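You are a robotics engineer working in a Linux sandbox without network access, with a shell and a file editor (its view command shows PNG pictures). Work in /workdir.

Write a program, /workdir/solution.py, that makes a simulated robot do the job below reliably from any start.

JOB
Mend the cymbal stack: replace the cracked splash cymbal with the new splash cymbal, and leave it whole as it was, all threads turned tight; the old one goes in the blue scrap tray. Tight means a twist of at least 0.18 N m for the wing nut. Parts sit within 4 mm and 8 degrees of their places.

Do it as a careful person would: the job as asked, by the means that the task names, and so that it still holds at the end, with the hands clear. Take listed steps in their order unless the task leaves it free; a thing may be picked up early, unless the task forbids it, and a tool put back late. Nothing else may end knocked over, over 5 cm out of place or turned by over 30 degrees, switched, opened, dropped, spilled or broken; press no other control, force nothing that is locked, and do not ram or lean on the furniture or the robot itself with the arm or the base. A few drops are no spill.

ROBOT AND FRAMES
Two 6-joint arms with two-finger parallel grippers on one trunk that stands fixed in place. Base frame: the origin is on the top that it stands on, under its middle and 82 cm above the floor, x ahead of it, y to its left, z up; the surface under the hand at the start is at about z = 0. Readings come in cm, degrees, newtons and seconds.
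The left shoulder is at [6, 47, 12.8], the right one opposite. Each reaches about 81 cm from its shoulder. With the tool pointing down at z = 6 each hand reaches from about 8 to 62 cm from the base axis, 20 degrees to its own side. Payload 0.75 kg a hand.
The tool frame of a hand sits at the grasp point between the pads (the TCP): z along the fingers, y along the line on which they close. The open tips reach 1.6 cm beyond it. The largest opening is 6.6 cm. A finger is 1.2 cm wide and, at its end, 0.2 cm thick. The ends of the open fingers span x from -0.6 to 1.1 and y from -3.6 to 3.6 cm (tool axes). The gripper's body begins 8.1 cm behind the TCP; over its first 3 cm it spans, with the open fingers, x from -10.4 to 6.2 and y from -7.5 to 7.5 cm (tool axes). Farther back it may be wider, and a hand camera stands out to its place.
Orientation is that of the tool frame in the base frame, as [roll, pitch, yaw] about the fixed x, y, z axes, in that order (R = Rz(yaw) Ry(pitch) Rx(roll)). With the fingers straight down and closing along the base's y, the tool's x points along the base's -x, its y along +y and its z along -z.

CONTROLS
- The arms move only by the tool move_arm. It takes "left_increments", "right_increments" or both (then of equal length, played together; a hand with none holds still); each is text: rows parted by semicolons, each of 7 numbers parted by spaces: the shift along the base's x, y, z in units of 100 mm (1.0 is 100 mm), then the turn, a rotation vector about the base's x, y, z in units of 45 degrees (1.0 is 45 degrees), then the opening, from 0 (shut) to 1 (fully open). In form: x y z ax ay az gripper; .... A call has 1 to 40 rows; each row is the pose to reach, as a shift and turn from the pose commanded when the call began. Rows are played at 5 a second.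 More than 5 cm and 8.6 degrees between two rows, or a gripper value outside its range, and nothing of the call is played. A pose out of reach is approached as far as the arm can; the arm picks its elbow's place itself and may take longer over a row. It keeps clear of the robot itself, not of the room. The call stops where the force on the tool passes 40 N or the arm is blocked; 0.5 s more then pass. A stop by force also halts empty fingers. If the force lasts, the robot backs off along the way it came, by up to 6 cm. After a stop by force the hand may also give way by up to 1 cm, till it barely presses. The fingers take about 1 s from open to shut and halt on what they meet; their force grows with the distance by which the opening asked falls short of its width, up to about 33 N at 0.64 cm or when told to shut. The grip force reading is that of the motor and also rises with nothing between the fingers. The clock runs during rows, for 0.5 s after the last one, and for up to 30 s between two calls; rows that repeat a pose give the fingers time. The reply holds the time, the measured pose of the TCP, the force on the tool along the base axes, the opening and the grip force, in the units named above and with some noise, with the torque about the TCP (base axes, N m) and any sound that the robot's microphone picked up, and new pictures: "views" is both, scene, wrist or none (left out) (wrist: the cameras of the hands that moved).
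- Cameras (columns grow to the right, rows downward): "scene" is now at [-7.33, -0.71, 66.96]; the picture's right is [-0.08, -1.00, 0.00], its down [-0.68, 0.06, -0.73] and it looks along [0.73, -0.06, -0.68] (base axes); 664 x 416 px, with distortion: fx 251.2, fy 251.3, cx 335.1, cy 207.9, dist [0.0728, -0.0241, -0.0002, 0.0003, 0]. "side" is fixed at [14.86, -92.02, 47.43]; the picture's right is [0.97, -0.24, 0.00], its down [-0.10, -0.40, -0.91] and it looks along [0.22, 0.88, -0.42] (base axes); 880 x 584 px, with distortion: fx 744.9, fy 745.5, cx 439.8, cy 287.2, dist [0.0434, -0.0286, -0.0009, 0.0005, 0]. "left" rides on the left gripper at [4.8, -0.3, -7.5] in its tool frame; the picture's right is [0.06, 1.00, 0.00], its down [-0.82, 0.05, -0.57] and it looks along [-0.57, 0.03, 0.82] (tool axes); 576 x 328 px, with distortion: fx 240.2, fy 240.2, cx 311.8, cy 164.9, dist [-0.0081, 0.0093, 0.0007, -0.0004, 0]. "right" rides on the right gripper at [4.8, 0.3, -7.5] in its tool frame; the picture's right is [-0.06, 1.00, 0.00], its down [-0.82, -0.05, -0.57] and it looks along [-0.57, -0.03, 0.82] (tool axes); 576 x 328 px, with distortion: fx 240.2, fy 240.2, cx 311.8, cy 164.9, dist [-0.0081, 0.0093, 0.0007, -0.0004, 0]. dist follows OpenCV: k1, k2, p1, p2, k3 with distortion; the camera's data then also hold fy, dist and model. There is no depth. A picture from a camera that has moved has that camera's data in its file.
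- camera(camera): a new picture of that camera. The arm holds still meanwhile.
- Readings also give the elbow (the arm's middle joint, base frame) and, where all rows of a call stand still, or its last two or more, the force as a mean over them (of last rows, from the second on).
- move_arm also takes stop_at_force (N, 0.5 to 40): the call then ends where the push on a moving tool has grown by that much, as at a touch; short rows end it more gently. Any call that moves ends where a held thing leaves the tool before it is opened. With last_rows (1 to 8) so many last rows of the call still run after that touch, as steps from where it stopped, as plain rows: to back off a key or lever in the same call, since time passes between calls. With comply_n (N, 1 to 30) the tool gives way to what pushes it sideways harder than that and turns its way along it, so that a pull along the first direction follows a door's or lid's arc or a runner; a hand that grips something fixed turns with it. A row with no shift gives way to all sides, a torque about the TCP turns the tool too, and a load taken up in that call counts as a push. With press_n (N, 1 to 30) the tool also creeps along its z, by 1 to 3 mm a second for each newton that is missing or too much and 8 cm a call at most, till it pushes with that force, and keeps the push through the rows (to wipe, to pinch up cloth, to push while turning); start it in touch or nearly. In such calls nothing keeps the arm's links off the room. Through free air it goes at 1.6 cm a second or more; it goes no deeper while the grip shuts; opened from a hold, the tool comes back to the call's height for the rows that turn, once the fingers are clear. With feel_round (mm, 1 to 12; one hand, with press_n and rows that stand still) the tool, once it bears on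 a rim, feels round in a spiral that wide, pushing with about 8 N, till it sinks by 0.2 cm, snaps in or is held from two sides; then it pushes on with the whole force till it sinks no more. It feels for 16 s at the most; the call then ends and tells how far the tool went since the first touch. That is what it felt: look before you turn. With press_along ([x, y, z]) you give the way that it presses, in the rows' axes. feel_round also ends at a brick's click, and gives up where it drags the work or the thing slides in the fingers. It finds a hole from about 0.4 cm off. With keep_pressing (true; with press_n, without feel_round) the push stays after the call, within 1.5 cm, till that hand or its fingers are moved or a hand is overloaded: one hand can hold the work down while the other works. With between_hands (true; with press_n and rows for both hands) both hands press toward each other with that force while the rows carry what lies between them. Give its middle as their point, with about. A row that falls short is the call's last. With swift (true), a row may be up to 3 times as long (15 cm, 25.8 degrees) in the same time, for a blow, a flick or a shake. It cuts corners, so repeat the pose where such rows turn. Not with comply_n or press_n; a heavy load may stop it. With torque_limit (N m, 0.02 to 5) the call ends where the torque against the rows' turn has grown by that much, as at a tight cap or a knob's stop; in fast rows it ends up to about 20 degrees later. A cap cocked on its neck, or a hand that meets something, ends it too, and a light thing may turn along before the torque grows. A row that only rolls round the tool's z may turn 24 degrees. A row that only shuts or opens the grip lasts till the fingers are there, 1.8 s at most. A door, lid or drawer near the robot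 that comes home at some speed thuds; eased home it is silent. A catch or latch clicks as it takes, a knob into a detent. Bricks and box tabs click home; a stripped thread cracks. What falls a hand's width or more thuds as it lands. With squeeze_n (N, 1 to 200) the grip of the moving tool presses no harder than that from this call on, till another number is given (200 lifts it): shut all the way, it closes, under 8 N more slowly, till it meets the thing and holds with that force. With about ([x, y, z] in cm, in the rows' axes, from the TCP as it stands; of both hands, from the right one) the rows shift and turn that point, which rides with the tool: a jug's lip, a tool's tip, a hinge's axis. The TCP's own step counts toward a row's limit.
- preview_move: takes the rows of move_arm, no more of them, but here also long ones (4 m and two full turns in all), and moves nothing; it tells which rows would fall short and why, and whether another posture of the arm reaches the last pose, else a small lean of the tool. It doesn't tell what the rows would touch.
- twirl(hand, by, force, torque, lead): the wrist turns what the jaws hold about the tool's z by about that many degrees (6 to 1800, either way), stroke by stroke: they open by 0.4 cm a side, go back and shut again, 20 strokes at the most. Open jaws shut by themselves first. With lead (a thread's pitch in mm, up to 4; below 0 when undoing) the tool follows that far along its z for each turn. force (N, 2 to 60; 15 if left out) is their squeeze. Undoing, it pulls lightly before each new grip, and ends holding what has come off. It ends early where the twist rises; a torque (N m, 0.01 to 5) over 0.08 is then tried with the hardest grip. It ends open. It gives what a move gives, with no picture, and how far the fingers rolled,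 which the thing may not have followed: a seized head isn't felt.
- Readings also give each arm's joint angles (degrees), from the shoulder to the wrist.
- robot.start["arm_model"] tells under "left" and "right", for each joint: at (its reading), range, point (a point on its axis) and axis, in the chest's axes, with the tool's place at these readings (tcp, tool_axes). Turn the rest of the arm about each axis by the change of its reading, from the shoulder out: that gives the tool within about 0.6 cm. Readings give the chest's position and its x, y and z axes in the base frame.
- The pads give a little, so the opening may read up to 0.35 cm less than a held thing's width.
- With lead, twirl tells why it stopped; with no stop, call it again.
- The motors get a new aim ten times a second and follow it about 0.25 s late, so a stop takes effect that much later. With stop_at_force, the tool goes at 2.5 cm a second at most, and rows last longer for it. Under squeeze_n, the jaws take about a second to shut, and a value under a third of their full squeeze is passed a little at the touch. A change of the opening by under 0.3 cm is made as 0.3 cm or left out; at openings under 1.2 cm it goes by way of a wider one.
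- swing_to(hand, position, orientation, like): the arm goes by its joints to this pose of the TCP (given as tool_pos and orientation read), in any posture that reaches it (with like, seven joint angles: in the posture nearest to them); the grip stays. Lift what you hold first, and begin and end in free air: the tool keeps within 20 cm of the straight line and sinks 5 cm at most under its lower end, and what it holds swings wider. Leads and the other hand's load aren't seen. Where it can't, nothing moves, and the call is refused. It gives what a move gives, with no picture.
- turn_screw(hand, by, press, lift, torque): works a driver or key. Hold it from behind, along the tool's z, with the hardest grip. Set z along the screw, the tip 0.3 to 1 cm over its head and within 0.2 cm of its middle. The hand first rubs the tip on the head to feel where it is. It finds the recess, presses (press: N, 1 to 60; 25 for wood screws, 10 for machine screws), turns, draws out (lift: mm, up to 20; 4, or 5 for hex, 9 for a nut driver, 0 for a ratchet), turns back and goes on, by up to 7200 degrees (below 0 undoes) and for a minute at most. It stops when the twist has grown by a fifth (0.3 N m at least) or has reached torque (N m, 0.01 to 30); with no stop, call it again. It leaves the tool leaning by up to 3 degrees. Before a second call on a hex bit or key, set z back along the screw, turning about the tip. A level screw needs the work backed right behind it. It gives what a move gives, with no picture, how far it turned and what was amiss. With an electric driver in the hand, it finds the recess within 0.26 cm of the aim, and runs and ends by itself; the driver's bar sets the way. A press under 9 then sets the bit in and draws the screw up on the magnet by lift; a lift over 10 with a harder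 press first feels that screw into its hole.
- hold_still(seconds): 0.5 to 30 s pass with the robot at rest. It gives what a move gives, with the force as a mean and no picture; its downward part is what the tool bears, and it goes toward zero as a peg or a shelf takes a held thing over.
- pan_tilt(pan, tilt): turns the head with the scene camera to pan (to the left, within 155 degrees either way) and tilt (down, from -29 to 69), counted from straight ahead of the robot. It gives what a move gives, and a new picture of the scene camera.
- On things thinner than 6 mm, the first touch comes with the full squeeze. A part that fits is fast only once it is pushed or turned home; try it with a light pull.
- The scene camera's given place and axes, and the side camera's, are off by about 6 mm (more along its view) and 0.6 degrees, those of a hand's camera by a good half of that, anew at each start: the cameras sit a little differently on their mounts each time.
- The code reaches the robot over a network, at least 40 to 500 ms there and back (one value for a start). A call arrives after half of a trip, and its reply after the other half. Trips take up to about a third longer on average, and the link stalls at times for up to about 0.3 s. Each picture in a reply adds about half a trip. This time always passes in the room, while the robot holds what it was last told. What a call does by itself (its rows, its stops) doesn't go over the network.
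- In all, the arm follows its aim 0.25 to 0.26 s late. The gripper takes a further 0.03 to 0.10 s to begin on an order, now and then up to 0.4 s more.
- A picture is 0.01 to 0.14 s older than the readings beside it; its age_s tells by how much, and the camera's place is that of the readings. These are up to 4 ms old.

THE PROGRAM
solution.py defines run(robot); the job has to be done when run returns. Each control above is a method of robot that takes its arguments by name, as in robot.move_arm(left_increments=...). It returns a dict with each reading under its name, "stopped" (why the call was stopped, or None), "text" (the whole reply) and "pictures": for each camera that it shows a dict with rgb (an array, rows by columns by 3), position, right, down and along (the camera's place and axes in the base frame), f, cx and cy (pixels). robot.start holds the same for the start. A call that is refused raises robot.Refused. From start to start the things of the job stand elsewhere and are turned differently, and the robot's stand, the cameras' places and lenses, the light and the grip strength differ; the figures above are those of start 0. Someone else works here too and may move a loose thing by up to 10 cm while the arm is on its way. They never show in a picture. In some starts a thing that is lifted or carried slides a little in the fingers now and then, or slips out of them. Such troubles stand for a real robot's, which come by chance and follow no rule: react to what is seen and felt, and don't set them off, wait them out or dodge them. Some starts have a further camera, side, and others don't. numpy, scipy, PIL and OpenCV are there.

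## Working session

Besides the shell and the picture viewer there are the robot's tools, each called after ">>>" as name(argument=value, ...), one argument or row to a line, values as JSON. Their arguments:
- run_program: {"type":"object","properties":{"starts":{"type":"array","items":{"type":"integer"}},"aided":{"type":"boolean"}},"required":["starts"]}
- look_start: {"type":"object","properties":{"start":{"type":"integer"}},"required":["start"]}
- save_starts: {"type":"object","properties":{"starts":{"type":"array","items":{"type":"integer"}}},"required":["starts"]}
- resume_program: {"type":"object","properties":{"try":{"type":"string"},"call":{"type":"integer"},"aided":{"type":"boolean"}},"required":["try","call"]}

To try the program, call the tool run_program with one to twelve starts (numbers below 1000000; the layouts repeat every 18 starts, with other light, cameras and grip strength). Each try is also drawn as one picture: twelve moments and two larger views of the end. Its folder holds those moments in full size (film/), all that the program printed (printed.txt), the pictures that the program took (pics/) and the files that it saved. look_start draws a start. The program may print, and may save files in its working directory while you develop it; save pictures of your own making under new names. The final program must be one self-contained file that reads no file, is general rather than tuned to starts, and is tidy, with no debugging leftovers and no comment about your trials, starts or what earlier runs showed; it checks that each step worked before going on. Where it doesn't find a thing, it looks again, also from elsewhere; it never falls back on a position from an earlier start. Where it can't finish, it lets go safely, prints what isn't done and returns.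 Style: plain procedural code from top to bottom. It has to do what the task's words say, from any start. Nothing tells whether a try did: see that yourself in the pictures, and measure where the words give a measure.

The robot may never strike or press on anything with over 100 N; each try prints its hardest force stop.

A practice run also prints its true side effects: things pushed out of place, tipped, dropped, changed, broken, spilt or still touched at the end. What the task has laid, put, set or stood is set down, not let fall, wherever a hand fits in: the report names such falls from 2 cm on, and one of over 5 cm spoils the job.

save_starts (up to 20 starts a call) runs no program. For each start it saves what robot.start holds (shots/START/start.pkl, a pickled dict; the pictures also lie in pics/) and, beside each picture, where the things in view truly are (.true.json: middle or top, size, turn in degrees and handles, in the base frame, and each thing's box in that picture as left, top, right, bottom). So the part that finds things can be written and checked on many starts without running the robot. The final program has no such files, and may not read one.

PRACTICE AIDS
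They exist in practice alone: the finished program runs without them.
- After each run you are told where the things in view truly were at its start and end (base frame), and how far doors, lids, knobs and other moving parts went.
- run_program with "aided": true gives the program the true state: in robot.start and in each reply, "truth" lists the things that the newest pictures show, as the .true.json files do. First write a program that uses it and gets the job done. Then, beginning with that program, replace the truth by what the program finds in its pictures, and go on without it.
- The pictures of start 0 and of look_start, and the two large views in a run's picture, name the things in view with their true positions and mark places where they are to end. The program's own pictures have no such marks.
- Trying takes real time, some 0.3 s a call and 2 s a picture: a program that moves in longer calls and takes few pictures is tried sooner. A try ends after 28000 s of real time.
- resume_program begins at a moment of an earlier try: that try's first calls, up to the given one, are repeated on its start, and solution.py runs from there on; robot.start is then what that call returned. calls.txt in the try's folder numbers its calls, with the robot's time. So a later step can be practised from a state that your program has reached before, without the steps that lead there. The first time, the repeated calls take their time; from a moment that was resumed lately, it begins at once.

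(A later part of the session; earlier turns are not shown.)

>>> run_program(
  starts=[0,1,2,3,4,5,10,14],
  aided=true,
)

```text
start 0: the program ran to its end; ended at 1103 s after 522 calls; force stops 0; side effects: none; picture: runs/081_start0/film.png
truly, at the start (base frame, cm): new splash cymbal middle [39.3, 16.0, 5.4], turned -90.0 degrees; bell cymbal middle [38.3, -10.0, 10.0], turned -90.0 degrees; wing nut middle [38.3, -10.0, 12.4], turned -90.0 degrees; cracked splash cymbal middle [38.3, -10.0, 7.2], turned -90.0 degrees; scrap top [35.8, -35.0, 1.2], turned -90.0 degrees; blue scrap tray middle [35.8, -35.0, 2.2], turned -90.0 degrees; cymbal stand middle [38.3, -10.0, 6.9], turned -90.0 degrees; cymbal board middle [35.8, -10.5, 3.8], turned -90.0 degrees; cymbal leaflet middle [61.7, -15.8, 13.3], turned -88.0 degrees
truly, at the end (base frame, cm): new splash cymbal middle [38.3, -9.8, 7.2], turned -101.0 degrees; thick felt middle [38.4, -9.9, 9.5], turned -147.0 degrees; bell cymbal middle [38.3, -10.1, 10.0], turned -77.0 degrees; wing nut middle [38.3, -9.9, 12.3], turned 50.0 degrees; cracked splash cymbal middle [36.8, -34.2, 2.4], turned -71.0 degrees; scrap top [35.8, -35.0, 1.2], turned -90.0 degrees; blue scrap tray middle [35.8, -35.0, 2.2], turned -90.0 degrees; cymbal stand middle [38.3, -9.9, 6.9], turned -90.0 degrees; cymbal board middle [35.8, -10.5, 3.8], turned -90.0 degrees
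Setback: dropped on purpose.
Setback: dropped on purpose.
Setback: the wing nut is not where it was.
Done

start 1: the program ran to its end; ended at 612 s after 260 calls; force stops 0; side effects: none; picture: runs/081_start1/film.png
truly, at the start (base frame, cm): new splash cymbal middle [39.3, 36.0, 5.4], turned -90.0 degrees; bell cymbal middle [38.3, 10.0, 10.0], turned -90.0 degrees; wing nut middle [38.3, 10.0, 12.4], turned -90.0 degrees; cracked splash cymbal middle [38.3, 10.0, 7.2], turned -90.0 degrees; scrap top [35.8, -15.0, 1.2], turned -90.0 degrees; cymbal stand middle [38.3, 10.0, 6.9], turned -90.0 degrees; blue scrap tray middle [35.8, -15.0, 2.2], turned -90.0 degrees; cymbal board middle [35.8, 9.5, 3.8], turned -90.0 degrees; cymbal leaflet middle [62.7, 6.3, 13.3], turned -89.0 degrees
truly, at the end (base frame, cm): thin felt middle [38.3, 9.9, 7.6], turned -90.0 degrees; new splash cymbal middle [39.3, 36.0, 5.4], turned -90.0 degrees; thick felt middle [25.3, 11.2, 2.0], turned -138.0 degrees; bell cymbal middle [15.7, 21.1, 1.0], turned 100.0 degrees; wing nut middle [25.3, 3.1, 2.2], turned 84.0 degrees; cracked splash cymbal middle [34.3, -14.6, 2.4], turned -109.0 degrees; scrap top [35.7, -15.0, 1.2], turned -90.0 degrees; blue scrap tray middle [35.7, -15.0, 2.2], turned -90.0 degrees; cymbal stand middle [38.3, 10.0, 6.9], turned -90.0 degrees; cymbal board middle [35.8, 9.5, 3.8], turned -90.0 degrees
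Setback: dropped on purpose.
Setback: dropped on purpose.
Setback: the left arm has no room for the next move.
Setback: the left arm has no room for the next move.
Setback: the left arm has no room for the next move.
Setback: the left arm has no room for the next move.
Setback: the left arm has no room for the next move.
Setback: the left arm has no room for the next move.
Setback: the left arm has no room for the next move.
Setback: the left arm has no room for the next move.
Setback: the left arm has no room for the next move.
Setback: the left arm has no room for the next move.
Setback: the left arm has no room for the next move.
Setback: the left arm has no room for the next move.
Setback: the left arm has no room for the next move.
Setback: the left arm has no room for the next move.
Stopped, because too many steps went wrong. Not done: the new splash is not on the rod; the red felt is not on the rod; the bell cymbal is not on the rod; the wing nut is not on the rod; the wing nut is not tight.

start 2: the program ran to its end; ended at 1068 s after 520 calls; force stops 0; side effects: none; picture: runs/081_start2/film.png
truly, at the start (base frame, cm): new splash cymbal middle [29.3, 26.0, 5.4], turned -90.0 degrees; bell cymbal middle [28.3, 0.0, 10.0], turned -90.0 degrees; wing nut middle [28.3, 0.0, 12.4], turned -90.0 degrees; cracked splash cymbal middle [28.3, 0.0, 7.2], turned -90.0 degrees; scrap top [25.8, -25.0, 1.2], turned -90.0 degrees; cymbal stand middle [28.3, 0.0, 6.9], turned -90.0 degrees; cymbal leaflet middle [52.1, -0.6, 13.3], turned -90.0 degrees; cymbal board middle [25.8, -0.5, 3.8], turned -90.0 degrees; blue scrap tray middle [25.8, -25.0, 2.2], turned -90.0 degrees
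truly, at the end (base frame, cm): new splash cymbal middle [28.3, 0.1, 7.2], turned -75.0 degrees; bell cymbal middle [28.2, -0.1, 10.0], turned -157.0 degrees; wing nut middle [28.3, 0.0, 12.3], turned 117.0 degrees; cracked splash cymbal middle [27.1, -24.6, 2.4], turned -72.0 degrees; scrap top [25.8, -25.0, 1.2], turned -90.0 degrees; blue scrap tray middle [25.8, -25.0, 2.2], turned -90.0 degrees
Setback: dropped on purpose.
Setback: dropped on purpose.
Done

start 3: the program ran to its end; ended at 543 s after 248 calls; force stops 0; side effects: none; picture: runs/081_start3/film.png
truly, at the start (base frame, cm): new splash cymbal middle [39.3, 21.0, 5.4], turned -90.0 degrees; bell cymbal middle [38.3, -5.0, 10.0], turned -90.0 degrees; wing nut middle [38.3, -5.0, 12.4], turned -90.0 degrees; cracked splash cymbal middle [38.3, -5.0, 7.2], turned -90.0 degrees; scrap top [35.8, -30.0, 1.2], turned -90.0 degrees; cymbal stand middle [38.3, -5.0, 6.9], turned -90.0 degrees; blue scrap tray middle [35.8, -30.0, 2.2], turned -90.0 degrees; cymbal board middle [35.8, -5.5, 3.8], turned -90.0 degrees; cymbal leaflet middle [62.1, -7.3, 13.3], turned -88.0 degrees
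truly, at the end (base frame, cm): thin felt middle [38.3, -5.1, 7.6], turned -90.0 degrees; new splash cymbal middle [39.2, 21.0, 6.4], turned -99.0 degrees; thick felt middle [25.4, -3.9, 2.0], turned -106.0 degrees; bell cymbal middle [26.5, 14.0, 3.0], turned 8.0 degrees; wing nut middle [25.2, -12.1, 2.2], turned -30.0 degrees; cracked splash cymbal middle [37.2, -29.5, 2.4], turned -73.0 degrees; scrap top [35.8, -30.0, 1.2], turned -90.0 degrees; blue scrap tray middle [35.8, -30.0, 2.2], turned -90.0 degrees; cymbal stand middle [38.3, -5.0, 6.9], turned -90.0 degrees
Setback: dropped on purpose.
Setback: dropped on purpose.
Setback: the right arm has no room for the next move.
Setback: the right arm has no room for the next move.
Setback: the right arm has no room for the next move.
Setback: the right arm has no room for the next move.
Setback: the right arm has no room for the next move.
Setback: the right arm has no room for the next move.
Setback: the right arm has no room for the next move.
Setback: the right arm has no room for the next move.
Setback: the right arm has no room for the next move.
Setback: the right arm has no room for the next move.
Setback: the right arm has no room for the next move.
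Setback: the right arm has no room for the next move.
Setback: the right arm has no room for the next move.
Setback: the right arm has no room for the next move.
Stopped, because too many steps went wrong. Not done: the new splash is not on the rod; the red felt is not on the rod; the bell cymbal is not on the rod; the wing nut is not on the rod; the wing nut is not tight.

start 4: the program ran to its end; ended at 715 s after 312 calls; force stops 0; side effects: none; picture: runs/081_start4/film.png
truly, at the start (base frame, cm): new splash cymbal middle [29.3, 26.0, 5.4], turned -90.0 degrees; bell cymbal middle [28.3, 0.0, 10.0], turned -90.0 degrees; wing nut middle [28.3, 0.0, 12.4], turned -90.0 degrees; cracked splash cymbal middle [28.3, 0.0, 7.2], turned -90.0 degrees; scrap top [25.8, -25.0, 1.2], turned -90.0 degrees; cymbal stand middle [28.3, 0.0, 6.9], turned -90.0 degrees; cymbal leaflet middle [52.8, 3.2, 13.3], turned -92.0 degrees; cymbal board middle [25.8, -0.5, 3.8], turned -90.0 degrees; blue scrap tray middle [25.8, -25.0, 2.2], turned -90.0 degrees
truly, at the end (base frame, cm): new splash cymbal middle [28.3, 0.1, 7.3], turned -83.0 degrees; thick felt middle [28.3, 0.0, 9.6], turned -51.0 degrees; bell cymbal middle [33.4, -44.0, 1.0], turned 109.0 degrees; wing nut middle [15.3, -7.0, 2.2], turned 85.0 degrees; cracked splash cymbal middle [27.3, -25.1, 2.4], turned -60.0 degrees; scrap top [25.8, -25.0, 1.2], turned -90.0 degrees; blue scrap tray middle [25.8, -25.0, 2.2], turned -90.0 degrees
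Setback: dropped on purpose.
Setback: dropped on purpose.
Setback: the left arm has no room for the next move.
Setback: the left arm has no room for the next move.
Setback: the left arm has no room for the next move.
Setback: the left arm has no room for the next move.
Setback: the left arm has no room for the next move.
Setback: the left arm has no room for the next move.
Setback: the left arm has no room for the next move.
Setback: the left arm has no room for the next move.
Setback: the left arm has no room for the next move.
Setback: the left arm has no room for the next move.
Setback: the left arm has no room for the next move.
Setback: the left arm has no room for the next move.
Setback: the left arm has no room for the next move.
Setback: the left arm has no room for the next move.
Stopped, because too many steps went wrong. Not done: the bell cymbal is not on the rod; the wing nut is not on the rod; the wing nut is not tight.

start 5: the program ran to its end; ended at 1368 s after 541 calls; force stops 0; side effects: none; picture: runs/081_start5/film.png
truly, at the start (base frame, cm): new splash cymbal middle [29.3, 26.0, 5.4], turned -90.0 degrees; bell cymbal middle [28.3, 0.0, 10.0], turned -90.0 degrees; wing nut middle [28.3, 0.0, 12.4], turned -90.0 degrees; cracked splash cymbal middle [28.3, 0.0, 7.2], turned -90.0 degrees; scrap top [25.8, -25.0, 1.2], turned -90.0 degrees; blue scrap tray middle [25.8, -25.0, 2.2], turned -90.0 degrees; cymbal leaflet middle [51.4, 3.2, 13.3], turned -89.0 degrees; cymbal stand middle [28.3, 0.0, 6.9], turned -90.0 degrees; cymbal board middle [25.8, -0.5, 3.8], turned -90.0 degrees
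truly, at the end (base frame, cm): new splash cymbal middle [28.2, 0.2, 7.2], turned -66.0 degrees; bell cymbal middle [28.2, 0.0, 10.0], turned 46.0 degrees; wing nut middle [28.3, 0.1, 12.3], turned 117.0 degrees; cracked splash cymbal middle [27.0, -24.0, 2.4], turned -71.0 degrees; scrap top [25.8, -25.0, 1.2], turned -90.0 degrees; blue scrap tray middle [25.8, -25.0, 2.2], turned -90.0 degrees
Setback: dropped on purpose.
Setback: dropped on purpose.
Done

start 10: the program ran to its end; ended at 1205 s after 522 calls; force stops 0; side effects: none; picture: runs/081_start10/film.png
truly, at the start (base frame, cm): new splash cymbal middle [34.3, 21.0, 5.4], turned -90.0 degrees; bell cymbal middle [33.3, -5.0, 10.0], turned -90.0 degrees; wing nut middle [33.3, -5.0, 12.4], turned -90.0 degrees; cracked splash cymbal middle [33.3, -5.0, 7.2], turned -90.0 degrees; scrap top [30.8, -30.0, 1.2], turned -90.0 degrees; cymbal stand middle [33.3, -5.0, 6.9], turned -90.0 degrees; blue scrap tray middle [30.8, -30.0, 2.2], turned -90.0 degrees; cymbal board middle [30.8, -5.5, 3.8], turned -90.0 degrees; cymbal leaflet middle [56.6, -2.9, 13.3], turned -91.0 degrees
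truly, at the end (base frame, cm): new splash cymbal middle [33.3, -4.9, 7.2], turned -80.0 degrees; thick felt middle [33.3, -5.1, 9.5], turned -176.0 degrees; bell cymbal middle [33.2, -5.1, 10.0], turned 156.0 degrees; wing nut middle [33.3, -5.0, 12.3], turned 89.0 degrees; cracked splash cymbal middle [32.2, -29.6, 2.4], turned -72.0 degrees; scrap top [30.9, -30.0, 1.2], turned -90.0 degrees; blue scrap tray middle [30.9, -30.0, 2.2], turned -90.0 degrees; cymbal stand middle [33.3, -5.0, 6.9], turned -90.0 degrees; cymbal board middle [30.8, -5.5, 3.8], turned -90.0 degrees
Setback: dropped on purpose.
Setback: dropped on purpose.
Done

start 14: the program ran to its end; ended at 724 s after 314 calls; force stops 0; side effects: none; picture: runs/081_start14/film.png
truly, at the start (base frame, cm): new splash cymbal middle [34.3, 31.0, 5.4], turned -90.0 degrees; bell cymbal middle [33.3, 5.0, 10.0], turned -90.0 degrees; wing nut middle [33.3, 5.0, 12.4], turned -90.0 degrees; cracked splash cymbal middle [33.3, 5.0, 7.2], turned -90.0 degrees; scrap top [30.8, -20.0, 1.2], turned -90.0 degrees; blue scrap tray middle [30.8, -20.0, 2.2], turned -90.0 degrees; cymbal stand middle [33.3, 5.0, 6.9], turned -90.0 degrees; cymbal board middle [30.8, 4.5, 3.8], turned -90.0 degrees; cymbal leaflet middle [57.3, 10.3, 13.3], turned -89.0 degrees
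truly, at the end (base frame, cm): new splash cymbal middle [33.4, 5.2, 7.6], turned -87.0 degrees; thick felt middle [33.3, 4.9, 10.2], turned 148.0 degrees; bell cymbal middle [32.8, -2.8, 5.4], turned -43.0 degrees; wing nut middle [20.3, -2.0, 2.2], turned 151.0 degrees; cracked splash cymbal middle [32.2, -19.7, 2.4], turned -68.0 degrees; scrap top [30.9, -20.0, 1.2], turned -90.0 degrees; blue scrap tray middle [30.9, -20.0, 2.2], turned -90.0 degrees; cymbal stand middle [33.3, 5.0, 6.9], turned -90.0 degrees; cymbal board middle [30.8, 4.5, 3.8], turned -90.0 degrees
Setback: dropped on purpose.
Setback: dropped on purpose.
Setback: the left arm has no room for the next move.
Setback: the left arm has no room for the next move.
Setback: the left arm has no room for the next move.
Setback: the left arm has no room for the next move.
Setback: the left arm has no room for the next move.
Setback: the left arm has no room for the next move.
Setback: the left arm has no room for the next move.
Setback: the left arm has no room for the next move.
Setback: the left arm has no room for the next move.
Setback: the left arm has no room for the next move.
Setback: the left arm has no room for the next move.
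Setback: the left arm has no room for the next move.
Setback: the left arm has no room for the next move.
Setback: the left arm has no room for the next move.
Stopped, because too many steps went wrong. Not done: the bell cymbal is not on the rod; the wing nut is not on the rod; the new splash lies askew; the wing nut is not tight.
```

```bash
cd /workdir && ls && wc -l src/*.py
```

```text
__pycache__
build.py
chk.py
dev.py
devtrace.py
ed.py
empty.py
f1.py
f2.py
f3.py
f4.py
fc2_.py
fc_.py
fp_.py
h1.py
h2.py
job.py
kin.py
ks.py
l.py
lg.py
lib_final.py
mk
mx
old
ov.py
pics
plot.py
runs
shots
sl.py
solution.py
src
st.py
start0
tools_montage.py
tr
v
vis.py
x1.py
x10.py
x11.py
x12.py
x13.py
x14.py
x15.py
x16.py
x17.py
x18.py
x19.py
x2.py
x20.py
x21.py
x22.py
x23.py
x3.py
x4.py
x5.py
x6.py
x7.py
x8.py
x9.py
xb.py
xs.py
xt.py
xt_old.py
   132 src/a_head.py
   233 src/b_arm.py
   196 src/c_room.py
   270 src/d_see.py
   124 src/d_see_parts.py
   124 src/e_learn.py
   305 src/f_find.py
   534 src/g_handle.py
   192 src/h_nut.py
   158 src/z_run.py
  2268 total
```

```bash
cd /workdir && cat src/z_run.py && cat x23.py
```

```text
# --------------------------------------------------------------------------------------- the job

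def set_up(cell):
    """Raises the hands out of the head's view, finds the board and learns the arms' errors."""
    if resumed(cell): return  #dev
    cell.arms = {name: set_up_arm(cell.robot.start, name) for name in HANDS}
    set_up_parts(cell)
    take_readings(cell, cell.robot.start)
    for arm in cell.arms.values():
        get_in_step(cell, arm)
        play(cell, arm, in_rows(arm, arm.angles, angles_for(arm, rest_pose(arm))))
    find_board(cell)
    trace("board", cell.board[:3, 3], azimuth_of(cell.board[:3, 0]), cell.head_error[:3, 3], rotation_vector(cell.head_error))  #dev
    for arm in cell.arms.values():
        learn_arm(cell, arm)
        trace("errors", arm.errors)  #dev
        stand_by(cell, arm)


def hands_by_choice(cell):
    """A free hand comes before a busy one, and else the one that is nearer to the stand."""
    return sorted((nut_arm(cell), other_arm(cell, nut_arm(cell))), key=lambda arm: bool(arm.held))


def hand_for(cell, part):
    if part.is_cymbal and not is_stray(cell, part):
        return cell.arms["right" if part is cell.cracked else "left"]
    if on_rod(cell, part):
        return hands_by_choice(cell)[0]
    rooms = {}
    for arm in hands_by_choice(cell):
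        stand_by(cell, other_arm(cell, arm))
        enough = 0.65 if arm.held else 1.3
        plans = fallen_grips(cell, part) if part.is_cymbal else small_grips(cell, arm, part)
        rooms[arm.name] = min(enough, roomiest(cell, arm, plans, enough).room)
        if rooms[arm.name] == enough:
            break
    return cell.arms[max(rooms, key=rooms.get)]


def take(cell, part):
    """Sees to it that a hand holds the part, with the other hand out of its way."""
    arm = holder_of(cell, part) or hand_for(cell, part)
    if arm.held not in (None, part):
        hand_over(cell, arm)
    stand_by(cell, other_arm(cell, arm))
    if part is cell.nut and on_rod(cell, part):
        unscrew_nut(cell, arm)
    elif not arm.held and part.is_cymbal:
        (pick_fallen_cymbal if is_stray(cell, part) else pick_cymbal)(cell, arm, part)
    elif not arm.held:
        pick_small(cell, arm, part)
    return arm


def things_left(cell):
    """What the job still lacks, as far as the places of the parts are known."""
    left = [f"the {part.name} is not on the rod" for part in cell.order if not on_rod(cell, part)]
    left += [f"the {part.name} lies askew" for part in stack_of(cell) if is_askew(part)]
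    left += ["the cracked splash is not in the scrap tray"] * (not in_tray(cell, cell.cracked))
    return left + ["the wing nut is not tight"] * (not cell.tight)


def inspect(cell):
    """With both hands clear, looks once more at the cymbals and the tray. Tells whether all is well."""
    for arm in cell.arms.values():
        stand_by(cell, arm)
    see_tray(cell)
    view = look(cell, "scene")
    for part in (cell.bell, cell.new, cell.cracked):
        if not see_again(cell, view, part, 0.3 if on_rod(cell, part) else 1.0):
            part.pose = None
    return not things_left(cell)


def next_step(cell):
    """Does the next thing that the places of the parts call for. Tells whether the job is done."""
    lost = [part for part in cell.parts if pose_now(cell, part) is None]
    stack = stack_of(cell)
    sound = stack == cell.order[:len(stack)] and not any(map(is_askew, stack[:-1]))
    due = cell.order[len(stack)] if sound and len(stack) < 4 and in_tray(cell, cell.cracked) else None
    spare = [arm for arm in cell.arms.values()
             if arm.held in (cell.nut, cell.felt) and (arm.held is not due or lean_in_hand(due) > UPRIGHT)]
    strays = [part for part in cell.parts if is_stray(cell, part)]
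    trace("STEP", [part.name for part in stack], "lost", [part.name for part in lost], "held", [arm.held and arm.held.name for arm in cell.arms.values()])  #dev
    checkpoint(cell, "step")  #dev
    if lost:
        (find_cymbal if lost[0].is_cymbal else find_small)(cell, lost[0])
    elif spare:
        park(cell, spare[0])
    elif strays:
        take(cell, strays[0])
    elif not sound:
        take(cell, stack[-1])
    elif not in_tray(cell, cell.cracked):
        lay_in_tray(cell, take(cell, cell.cracked))
    elif stack and is_askew(stack[-1]):
        nudge_level(cell, hands_by_choice(cell)[0], stack[-1])
    elif due and not holder_of(cell, due):
        take(cell, due)
    elif due:
        put_on_rod(cell, take(cell, due), due.seat + THREAD_LENGTH * (due is cell.nut))
    elif not cell.tight:
        tighten_nut(cell, nut_arm(cell))
    else:
        return inspect(cell)
    return False


def attempt(cell, action, *arguments):
    """Does the action and returns what it returns, or reports what went wrong with it."""
    try:
        return action(cell, *arguments)
    except (Missed, cell.robot.Refused) as trouble:
        print(f"Setback: {trouble}.")
        trace("MISSED", trouble)  #dev
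        cell.setbacks += 1
        return None


def mend(cell):
    for _ in range(80):
        setbacks = cell.setbacks
        if attempt(cell, next_step):
            return
        if cell.setbacks > 15:
            break
        if cell.setbacks > setbacks:
            for arm in cell.arms.values():
                attempt(cell, back_off, arm)
                if arm.held in (cell.nut, cell.felt):
                    attempt(cell, park, arm)
            see_stand(cell)
    raise Unfinished("too many steps went wrong")


def put_everything_down(cell):
    for arm, _ in product(cell.arms.values(), range(3)):
        attempt(cell, back_off, arm)
        if arm.held:
            attempt(cell, lay_aside if arm.held.is_cymbal else park, arm)
        attempt(cell, stand_by, arm)


def run(robot):
    robot = Logged(robot)  #dev
    cell = SimpleNamespace(robot=robot, setbacks=0)
    try:
        set_up(cell)
    except (Unfinished, Missed, robot.Refused) as trouble:
        print(f"Nothing is done: {trouble}.")
        return
    try:
        mend(cell)
        print("Done: the new splash is on the stack, the wing nut is tight, the cracked splash is in the tray.")
    except Unfinished as trouble:
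        put_everything_down(cell)
        print(f"Stopped, because {trouble}. Not done: {'; '.join(things_left(cell)) or 'the last check'}.")
def drop_once(cell,name,rng,callers,shares=(.05,1.0)):
    global travel
    real=travel; todo=[(rng.choice(callers),rng.uniform(*shares))]
    def dropping(cell,arm,pose,opening=None):
        global travel
        if todo and arm.held is getattr(cell,name) and sys._getframe(1).f_code.co_name==todo[0][0]:
            what=todo.pop(); travel=real
            if not arm.in_step: get_in_step(cell,arm)
            corners=route(cell,arm,angles_for(arm,pose))
            path=sum((in_rows(arm,a,b,2.0) for a,b in zip([arm.angles]+corners,corners)),[])
            k=max(1,int(len(path)*what[1])); part=arm.held; let_go(arm,None)
            commands=[q-droop(arm,q) for q in path[:k+3]]; commands+=commands[-1:]*3
            commands=in_rows(arm,arm.command,commands[0])[:-1]+commands; n=len(commands)-3-min(3,len(path)-k)
            opens=[0.0]*n+[rng.uniform(.06,.2)]*(len(commands)-n)
            while len(commands)>36:
                send_rows(cell,arm,commands[:10],0.0); commands,opens=commands[10:],opens[10:]
            send_rows(cell,arm,commands,opens)
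            set_fingers(cell,arm,.6,rows=5)
            part.last_pose=true_tool(arm)@part.in_hand
            trace('DROP',name,*what,carry(inverse(cell.board),part.last_pose[:3,3]))
            raise Missed('dropped on purpose')
        return real(cell,arm,pose,opening)
    travel=dropping

def run(robot):
    robot = Logged(robot)
    cell = SimpleNamespace(robot=robot, setbacks=0)
    set_up(cell)
    rng=np.random.default_rng(SEED+int(abs(robot.start['pictures']['scene']['f'])*1e4)%100000)
    global next_step
    real_step,real_travel=next_step,travel; todo=list(PLAN) if robot.start['time_s']<1 else []
    def step(cell):
        if todo and travel is real_travel and not any(pose_now(cell,p) is None or is_stray(cell,p) for p in cell.parts):
            name,callers,shares=todo.pop(0); drop_once(cell,str(rng.choice(name)),rng,callers,shares)
        return real_step(cell)
    next_step=step
    try:
        mend(cell)
        print("Done")
    except Unfinished as trouble:
        put_everything_down(cell)
        print(f"Stopped, because {trouble}. Not done: {'; '.join(things_left(cell)) or 'the last check'}.")
SEED=1
PLAN=[(['bell'],['stand_by'],(.05,.6)),(['bell'],['hand_over','put_on_rod'],(.05,1))]
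```

```bash
cd /workdir && cat src/a_head.py src/c_room.py
```

```text
"""Mend the cymbal stack.

The stack is taken apart from the top (wing nut, bell cymbal, red felt, cracked splash), the
cracked splash is laid in the scrap tray, and the stack is built up again with the new splash.

Lengths are in cm and angles in degrees. A pose is a 4 x 4 matrix in the base frame. The joints
read a few degrees wrong, so each arm first learns its errors by looking at the cymbals.
"""
from itertools import product
from types import SimpleNamespace

import cv2
import numpy as np
from scipy.spatial import ConvexHull
from scipy.spatial.transform import Rotation

UP = np.array([0.0, 0.0, 1.0])
HANDS = ("left", "right")

# The parts. Places on the board are counted from the foot of the stand's rod, with x away from
# the robot; heights of a part are counted from its lowest point.
MAT_MIDDLE, MAT_SIZE, MAT_TOP = (-2.5, -0.5), (27.6, 73.7), 0.8
TRAY_MIDDLE, TRAY_WIDTH, TRAY_FLOOR, TRAY_TOP = (-2.5, -25.0), 23.4, 1.2, 3.5
NEW_PEG, SPARE_PEG = (1.0, 26.0), (-12.5, 13.0)
ROD_TOP = 13.0
NEW_RIM, SPLASH_RIM, FELT_SEAT, BELL_RIM, NUT_SEAT = 4.24, 6.15, 8.4, 9.13, 11.0
SPLASH = SimpleNamespace(radius=10.0, height=2.2, slope=10.0)
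BELL = SimpleNamespace(radius=7.0, height=1.85, slope=12.0)
DOME_RADIUS, HOLE_RADIUS, BASE_RADIUS, BASE_TOP = 4.0, 0.62, 6.6, 3.5
PINCH_WIDTHS = (0.07, 0.45)
THREAD_PITCH, THREAD_LENGTH = 0.125, 0.76
# The nut and the felt stand up by themselves from leans up to UPRIGHT. A cymbal on the rod leans less than ASKEW.
UPRIGHT, ASKEW = 55.0, 3.0
# The wrist's reading (N m) at which the nut counts as firm: 0.18, the wrist's friction and a margin.
FIRM = 0.3


class Unfinished(Exception):
    """The job cannot go on."""


class Missed(Exception):
    """A step did not work and can be tried again."""


# ---------------------------------------------------------------------------------- geometry

def unit(v):
    return np.asarray(v, float) / (np.linalg.norm(v) + 1e-12)


def cross(a, b):
    return np.array([a[1] * b[2] - a[2] * b[1], a[2] * b[0] - a[0] * b[2], a[0] * b[1] - a[1] * b[0]])


def rotation(vector):
    return cv2.Rodrigues(np.radians(np.asarray(vector, float)))[0]


def rotation_vector(matrix):
    return Rotation.from_matrix(matrix[:3, :3]).as_rotvec(degrees=True)


def pose_of(place=(0, 0, 0), axes=np.eye(3)):
    pose = np.eye(4)
    pose[:3, :3], pose[:3, 3] = axes, place
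    return pose


def inverse(pose):
    return pose_of(-pose[:3, 3] @ pose[:3, :3], pose[:3, :3].T)


def carry(pose, points):
    return (np.reshape(points, (-1, 3)) @ pose[:3, :3].T + pose[:3, 3]).reshape(np.shape(points))


def shifted(pose, shift):
    return pose_of(pose[:3, 3] + shift, pose[:3, :3])


def turning(vector, pivot=(0, 0, 0)):
    axes = rotation(vector)
    return pose_of(pivot - axes @ np.asarray(pivot, float), axes)


def nudge(change, pivot):
    """The motion that turns by change[3:] about the pivot and shifts by change[:3]."""
    return shifted(turning(change[3:], pivot), change[:3])


def change_of(motion, pivot):
    return np.r_[carry(motion, pivot) - pivot, rotation_vector(motion)]


def difference(goal, pose):
    return np.r_[goal[:3, 3] - pose[:3, 3], rotation_vector(goal[:3, :3] @ pose[:3, :3].T)]


def between(first, last, share):
    return nudge(difference(last, first) * share, first[:3, 3]) @ first


def axes_from(z, x):
    z = unit(z)
    x = unit(x - z * np.dot(x, z))
    return np.column_stack([x, cross(z, x), z])


def heading(azimuth):
    return np.array([np.cos(np.radians(azimuth)), np.sin(np.radians(azimuth)), 0.0])


def azimuth_of(v):
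    return np.degrees(np.arctan2(v[1], v[0]))


def angle_between(a, b):
    return np.degrees(np.arctan2(np.linalg.norm(cross(a, b)), np.dot(a, b)))


def angle_about(axis, a, b):
    return np.degrees(np.arctan2(axis @ cross(a, b), a @ b - (a @ axis) * (b @ axis)))


def tool_axes(azimuth, pitch, roll):
    """Fingers toward the azimuth, pitched down; the camera is below at roll 0 and left at 90."""
    z = heading(azimuth) * np.cos(np.radians(pitch)) - UP * np.sin(np.radians(pitch))
    left = heading(azimuth + 90)
    return axes_from(z, cross(left, z) * np.cos(np.radians(roll)) + left * np.sin(np.radians(roll)))


# ---------------------------------------------------------------------- keeping clear of things

# Points on the hand's surface in the tool frame: rail, cameras and wrist.
HAND_POINTS = np.array(
    [(x, y, z) for x in (-2.4, 2.4) for y in (-7.5, -3.7, 0, 3.7, 7.5) for z in (-7.9, -10.9)]
    + [(x, y, z) for x in (-10.4, -7) for y in (-2.5, 2.5) for z in (-9, -14.5)]
    + [(6.2, y, z) for y in (-1.3, 1.3) for z in (-7, -10)]
    + [(x, y, z) for x in (-3.2, 3.2) for y in (-3, 3) for z in (-14, -18, -22)], float)
# Sections through a finger: z, the span along x, and the thickness outward from the pad.
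FINGER_SECTIONS = np.array([(-6.2, -2.4, 2.6, 2.5), (-4.2, -2.0, 3.0, 2.5),
                            (-1.5, -1.4, 1.8, 1.3), (1.7, -0.45, 0.95, 0.25)])
FINGER = np.array([(np.interp(z, *FINGER_SECTIONS.T[[0, x]]), out * np.interp(z, *FINGER_SECTIONS.T[[0, 3]]), z)
                   for z in np.arange(1.7, -6.4, -0.8) for x in (1, 2) for out in (0, 1)])


def finger_points(width, side):
    return (FINGER + [0, width / 2, 0]) * [1, side, 1]


def both_fingers(width):
    return np.vstack([finger_points(width, 1), finger_points(width, -1)])


def cylinder_gap(points, middle, radius, low, high):
    across = np.hypot(points[:, 0] - middle[0], points[:, 1] - middle[1]) - radius
    along = np.maximum(low - points[:, 2], points[:, 2] - high)
    return np.where((across > 0) & (along > 0), np.hypot(across, along), np.maximum(across, along))


def rod_gap(points, first, last, radius):
    share = np.clip((points - first) @ (last - first) / np.sum((last - first) ** 2), 0, 1)
    return np.linalg.norm(points - first - share[:, None] * (last - first), axis=1) - radius


def faces_of(part, local):
    """The heights of the part's lower and upper faces at these points of its own frame."""
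    if not part.is_cymbal:
        return 0.0, part.height
    out = np.hypot(local[..., 0], local[..., 1])
    cone = np.clip(part.radius - out, 0, part.radius - DOME_RADIUS) * np.tan(np.radians(part.slope))
    return cone, np.maximum(cone + 0.2, np.interp(out, [2.5, DOME_RADIUS + 1], [part.height, 0]))


def part_gap(part, points):
    local = carry(inverse(part.pose), points)
    return cylinder_gap(local, (0, 0), part.radius, *faces_of(part, local))


def hand_points(arm, tool, fingers=True):
    points = [HAND_POINTS]
    if fingers:
        points.append(both_fingers(max(arm.width, 6.6 * arm.opening)))
        if arm.held:
            points.append(carry(arm.held.in_hand, arm.held.hull))
    return carry(tool, np.vstack(points))


def things_gaps(cell, points, but=None):
    """How far each of these points stays from the stand, the pegs, the tray's walls and the parts."""
    local = carry(inverse(cell.board), points)
    gaps = [cylinder_gap(local, cell.stand, BASE_RADIUS, 0, BASE_TOP), cylinder_gap(local, cell.stand, 0.6, 0, ROD_TOP),
            cylinder_gap(local, NEW_PEG, 1.6, 0, 7.5), cylinder_gap(local, SPARE_PEG, 1.6, 0, 6.5)]
    x, y, z = carry(inverse(cell.tray), points).T
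    gaps.append(np.maximum(np.abs(np.maximum(np.abs(x), np.abs(y)) - TRAY_WIDTH / 2 + 0.1) - 0.2, z - TRAY_TOP))
    gaps += [part_gap(part, points) for part in cell.parts if part.pose is not None and part is not but]
    return np.min(gaps, axis=0)


def off_mat(cell, points):
    return (np.abs(carry(inverse(cell.board), points)[..., :2] - MAT_MIDDLE) - np.array(MAT_SIZE) / 2).max(axis=-1)


def resting_cymbals(cell):
    return [part for part in cell.parts if part.is_cymbal and part.pose is not None]


def floor_under(cell, points, but=None):
    """The height of what lies under these points: the table, the mat, the tray or a cymbal."""
    over_tray = np.abs(carry(inverse(cell.tray), points)[..., :2]).max(axis=-1) < TRAY_WIDTH / 2
    floor = np.where(over_tray, TRAY_FLOOR, np.where(off_mat(cell, points) < 0, MAT_TOP, 0.0))
    for part in resting_cymbals(cell):
        local = carry(inverse(part.pose), points)
        above = local[..., 2] - faces_of(part, local)[1]
        over = (np.hypot(local[..., 0], local[..., 1]) < part.radius) & (above > -0.3) & (part is not but)
        floor = np.where(over, np.maximum(floor, points[..., 2] - above), floor)
    return floor


def obstacle_gaps(cell, points):
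    """How far each point stays from the things on the table, the leaflet, the wall, the mast and the arms' feet."""
    x, y, z = carry(inverse(cell.board), points).T
    gaps = [things_gaps(cell, points), np.maximum.reduce([0.83 * (13 - x) + 0.55 * z, z - 27, np.abs(y) - 34]), 33 - x,
            rod_gap(points, np.zeros(3), cell.mast_top, 3.0), cylinder_gap(points, (0, 0), 5.5, 0, 9)]
    return np.min(gaps + [cylinder_gap(points, arm.points[0], 11, 0, 9) for arm in cell.arms.values()], axis=0)


def room_gap(cell, points):
    return min(obstacle_gaps(cell, points).min(), (points[:, 2] - MAT_TOP * (off_mat(cell, points) < 4)).min())


def clearance(cell, arm, angles, fingers=True):
    """The least room that the arm has at these angles; joints near a limit count as little room."""
    tool = true_tool(arm, angles)
    points = hand_points(arm, tool, fingers)
    joints = chain(arm, angles)[1]
    gaps = [room_gap(cell, points), room_gap(cell, joints[2:5]) - 3.5,
            rod_gap(points, joints[0], joints[1], 5.0).min(), rod_gap(points, joints[1], joints[2], 3.5).min(),
            (angles[4] - 12) / 2, (117 - angles[4]) / 2, (angles[2] - 20) / 2, (158 - angles[2]) / 2,
            (angles - arm.limits[:, 0]).min() / 2, (arm.limits[:, 1] - angles).min() / 2]
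    other = other_arm(cell, arm)
    joints = chain(other, other.angles)[1]
    gaps += [rod_gap(points, joints[i], joints[j], 4.5).min() for i, j in ((1, 2), (2, 4))]
    others = hand_points(other, true_tool(other), fingers)
    gaps.append(np.sqrt(((points[:, None] - others) ** 2).sum(axis=2).min()) - 2)
    return min(gaps)


def room_at(cell, arm, pose, fingers=True):
    """The arm's clearance with the tool at this pose; none if it is out of reach."""
    angles = angles_for(arm, pose)
    return 0.0 if angles is None else clearance(cell, arm, angles, fingers)


def other_arm(cell, arm):
    return cell.arms["left" if arm.name == "right" else "right"]


def line_is_clear(cell, arm, first, last, least):
    """The line keeps 2.5 cm of room; near an end, no less than that end has."""
    count = int(np.abs((last - first) * [1, 1, 1, 0.5, 0.5, 0.3]).max() / 2.5) + 2
    for k in sorted(range(1, count), key=lambda k: k % 4):
        wanted = min(2.5, least[0] - 0.2 + 0.3 * k, least[1] - 0.2 + 0.3 * (count - k))
        if clearance(cell, arm, first + (last - first) * k / count) < wanted:
            return False
    return True


def detours(arm, first, goal, width):
    """Postures that lie beside and above the direct way, the nearest first."""
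    chance = np.random.default_rng(0)
    ends = true_tool(arm, first), true_tool(arm, goal)
    vias = []
    for share in chance.uniform(-0.1, 1.1, 200):
        pose = between(*ends, share)
        aside = width * chance.normal([0, 0, 7, 0, 0, 0], [5, 5, 5, 12, 12, 12])
        vias.append(angles_for(arm, nudge(aside, pose[:3, 3]) @ pose))
        vias.append(first + (goal - first) * share + width * chance.normal([0, -8, -8, 0, 0, 0], 15))

    def length(via):
        place = true_tool(arm, via)[:3, 3]
        return sum(np.linalg.norm(place - end[:3, 3]) + 0.15 * np.linalg.norm(via - angles)
                   for end, angles in zip(ends, (first, goal)))

    return sorted((via for via in vias if via is not None), key=length)


def route(cell, arm, goal):
    """Corners in joint space of a clear way to the goal, or None."""
    first = arm.angles
    room = clearance(cell, arm, first), clearance(cell, arm, goal)
    if line_is_clear(cell, arm, first, goal, room):
        return [goal]
    ends = [[], []]
    for via in (via for width in (1, 2) for via in detours(arm, first, goal, width)):
        if clearance(cell, arm, via) < 3:
            continue
        reached = line_is_clear(cell, arm, first, via, (room[0], 3)), line_is_clear(cell, arm, via, goal, (3, room[1]))
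        if all(reached):
            return [via, goal]
        for end in (0, 1):
            if reached[end]:
                ends[end].append(via)
                for partner in ends[1 - end][:2] + ends[1 - end][2:][-2:]:
                    if line_is_clear(cell, arm, via, partner, (3, 3)):
                        return [via, partner, goal] if end == 0 else [partner, via, goal]
    return None


def travel(cell, arm, pose, opening=None):
    """Takes the tool to the pose by a clear way."""
    for _ in range(3):
        if not arm.in_step:
            get_in_step(cell, arm)
        goal = angles_for(arm, pose)
        corners = None if goal is None else route(cell, arm, goal)
        if corners is None:
            trace("no route", arm.angles, goal, clearance(cell, arm, arm.angles), goal is not None and clearance(cell, arm, goal))  #dev
            break
        step = 2.0 if arm.held else 3.0
        path = sum((in_rows(arm, a, b, step) for a, b in zip([arm.angles] + corners, corners)), [])
        stopped = play(cell, arm, path, opening)
        if not stopped and np.linalg.norm(true_tool(arm)[:3, 3] - pose[:3, 3]) < 1.5:
            return
    raise Missed(f"the {arm.name} arm finds no clear way")
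```

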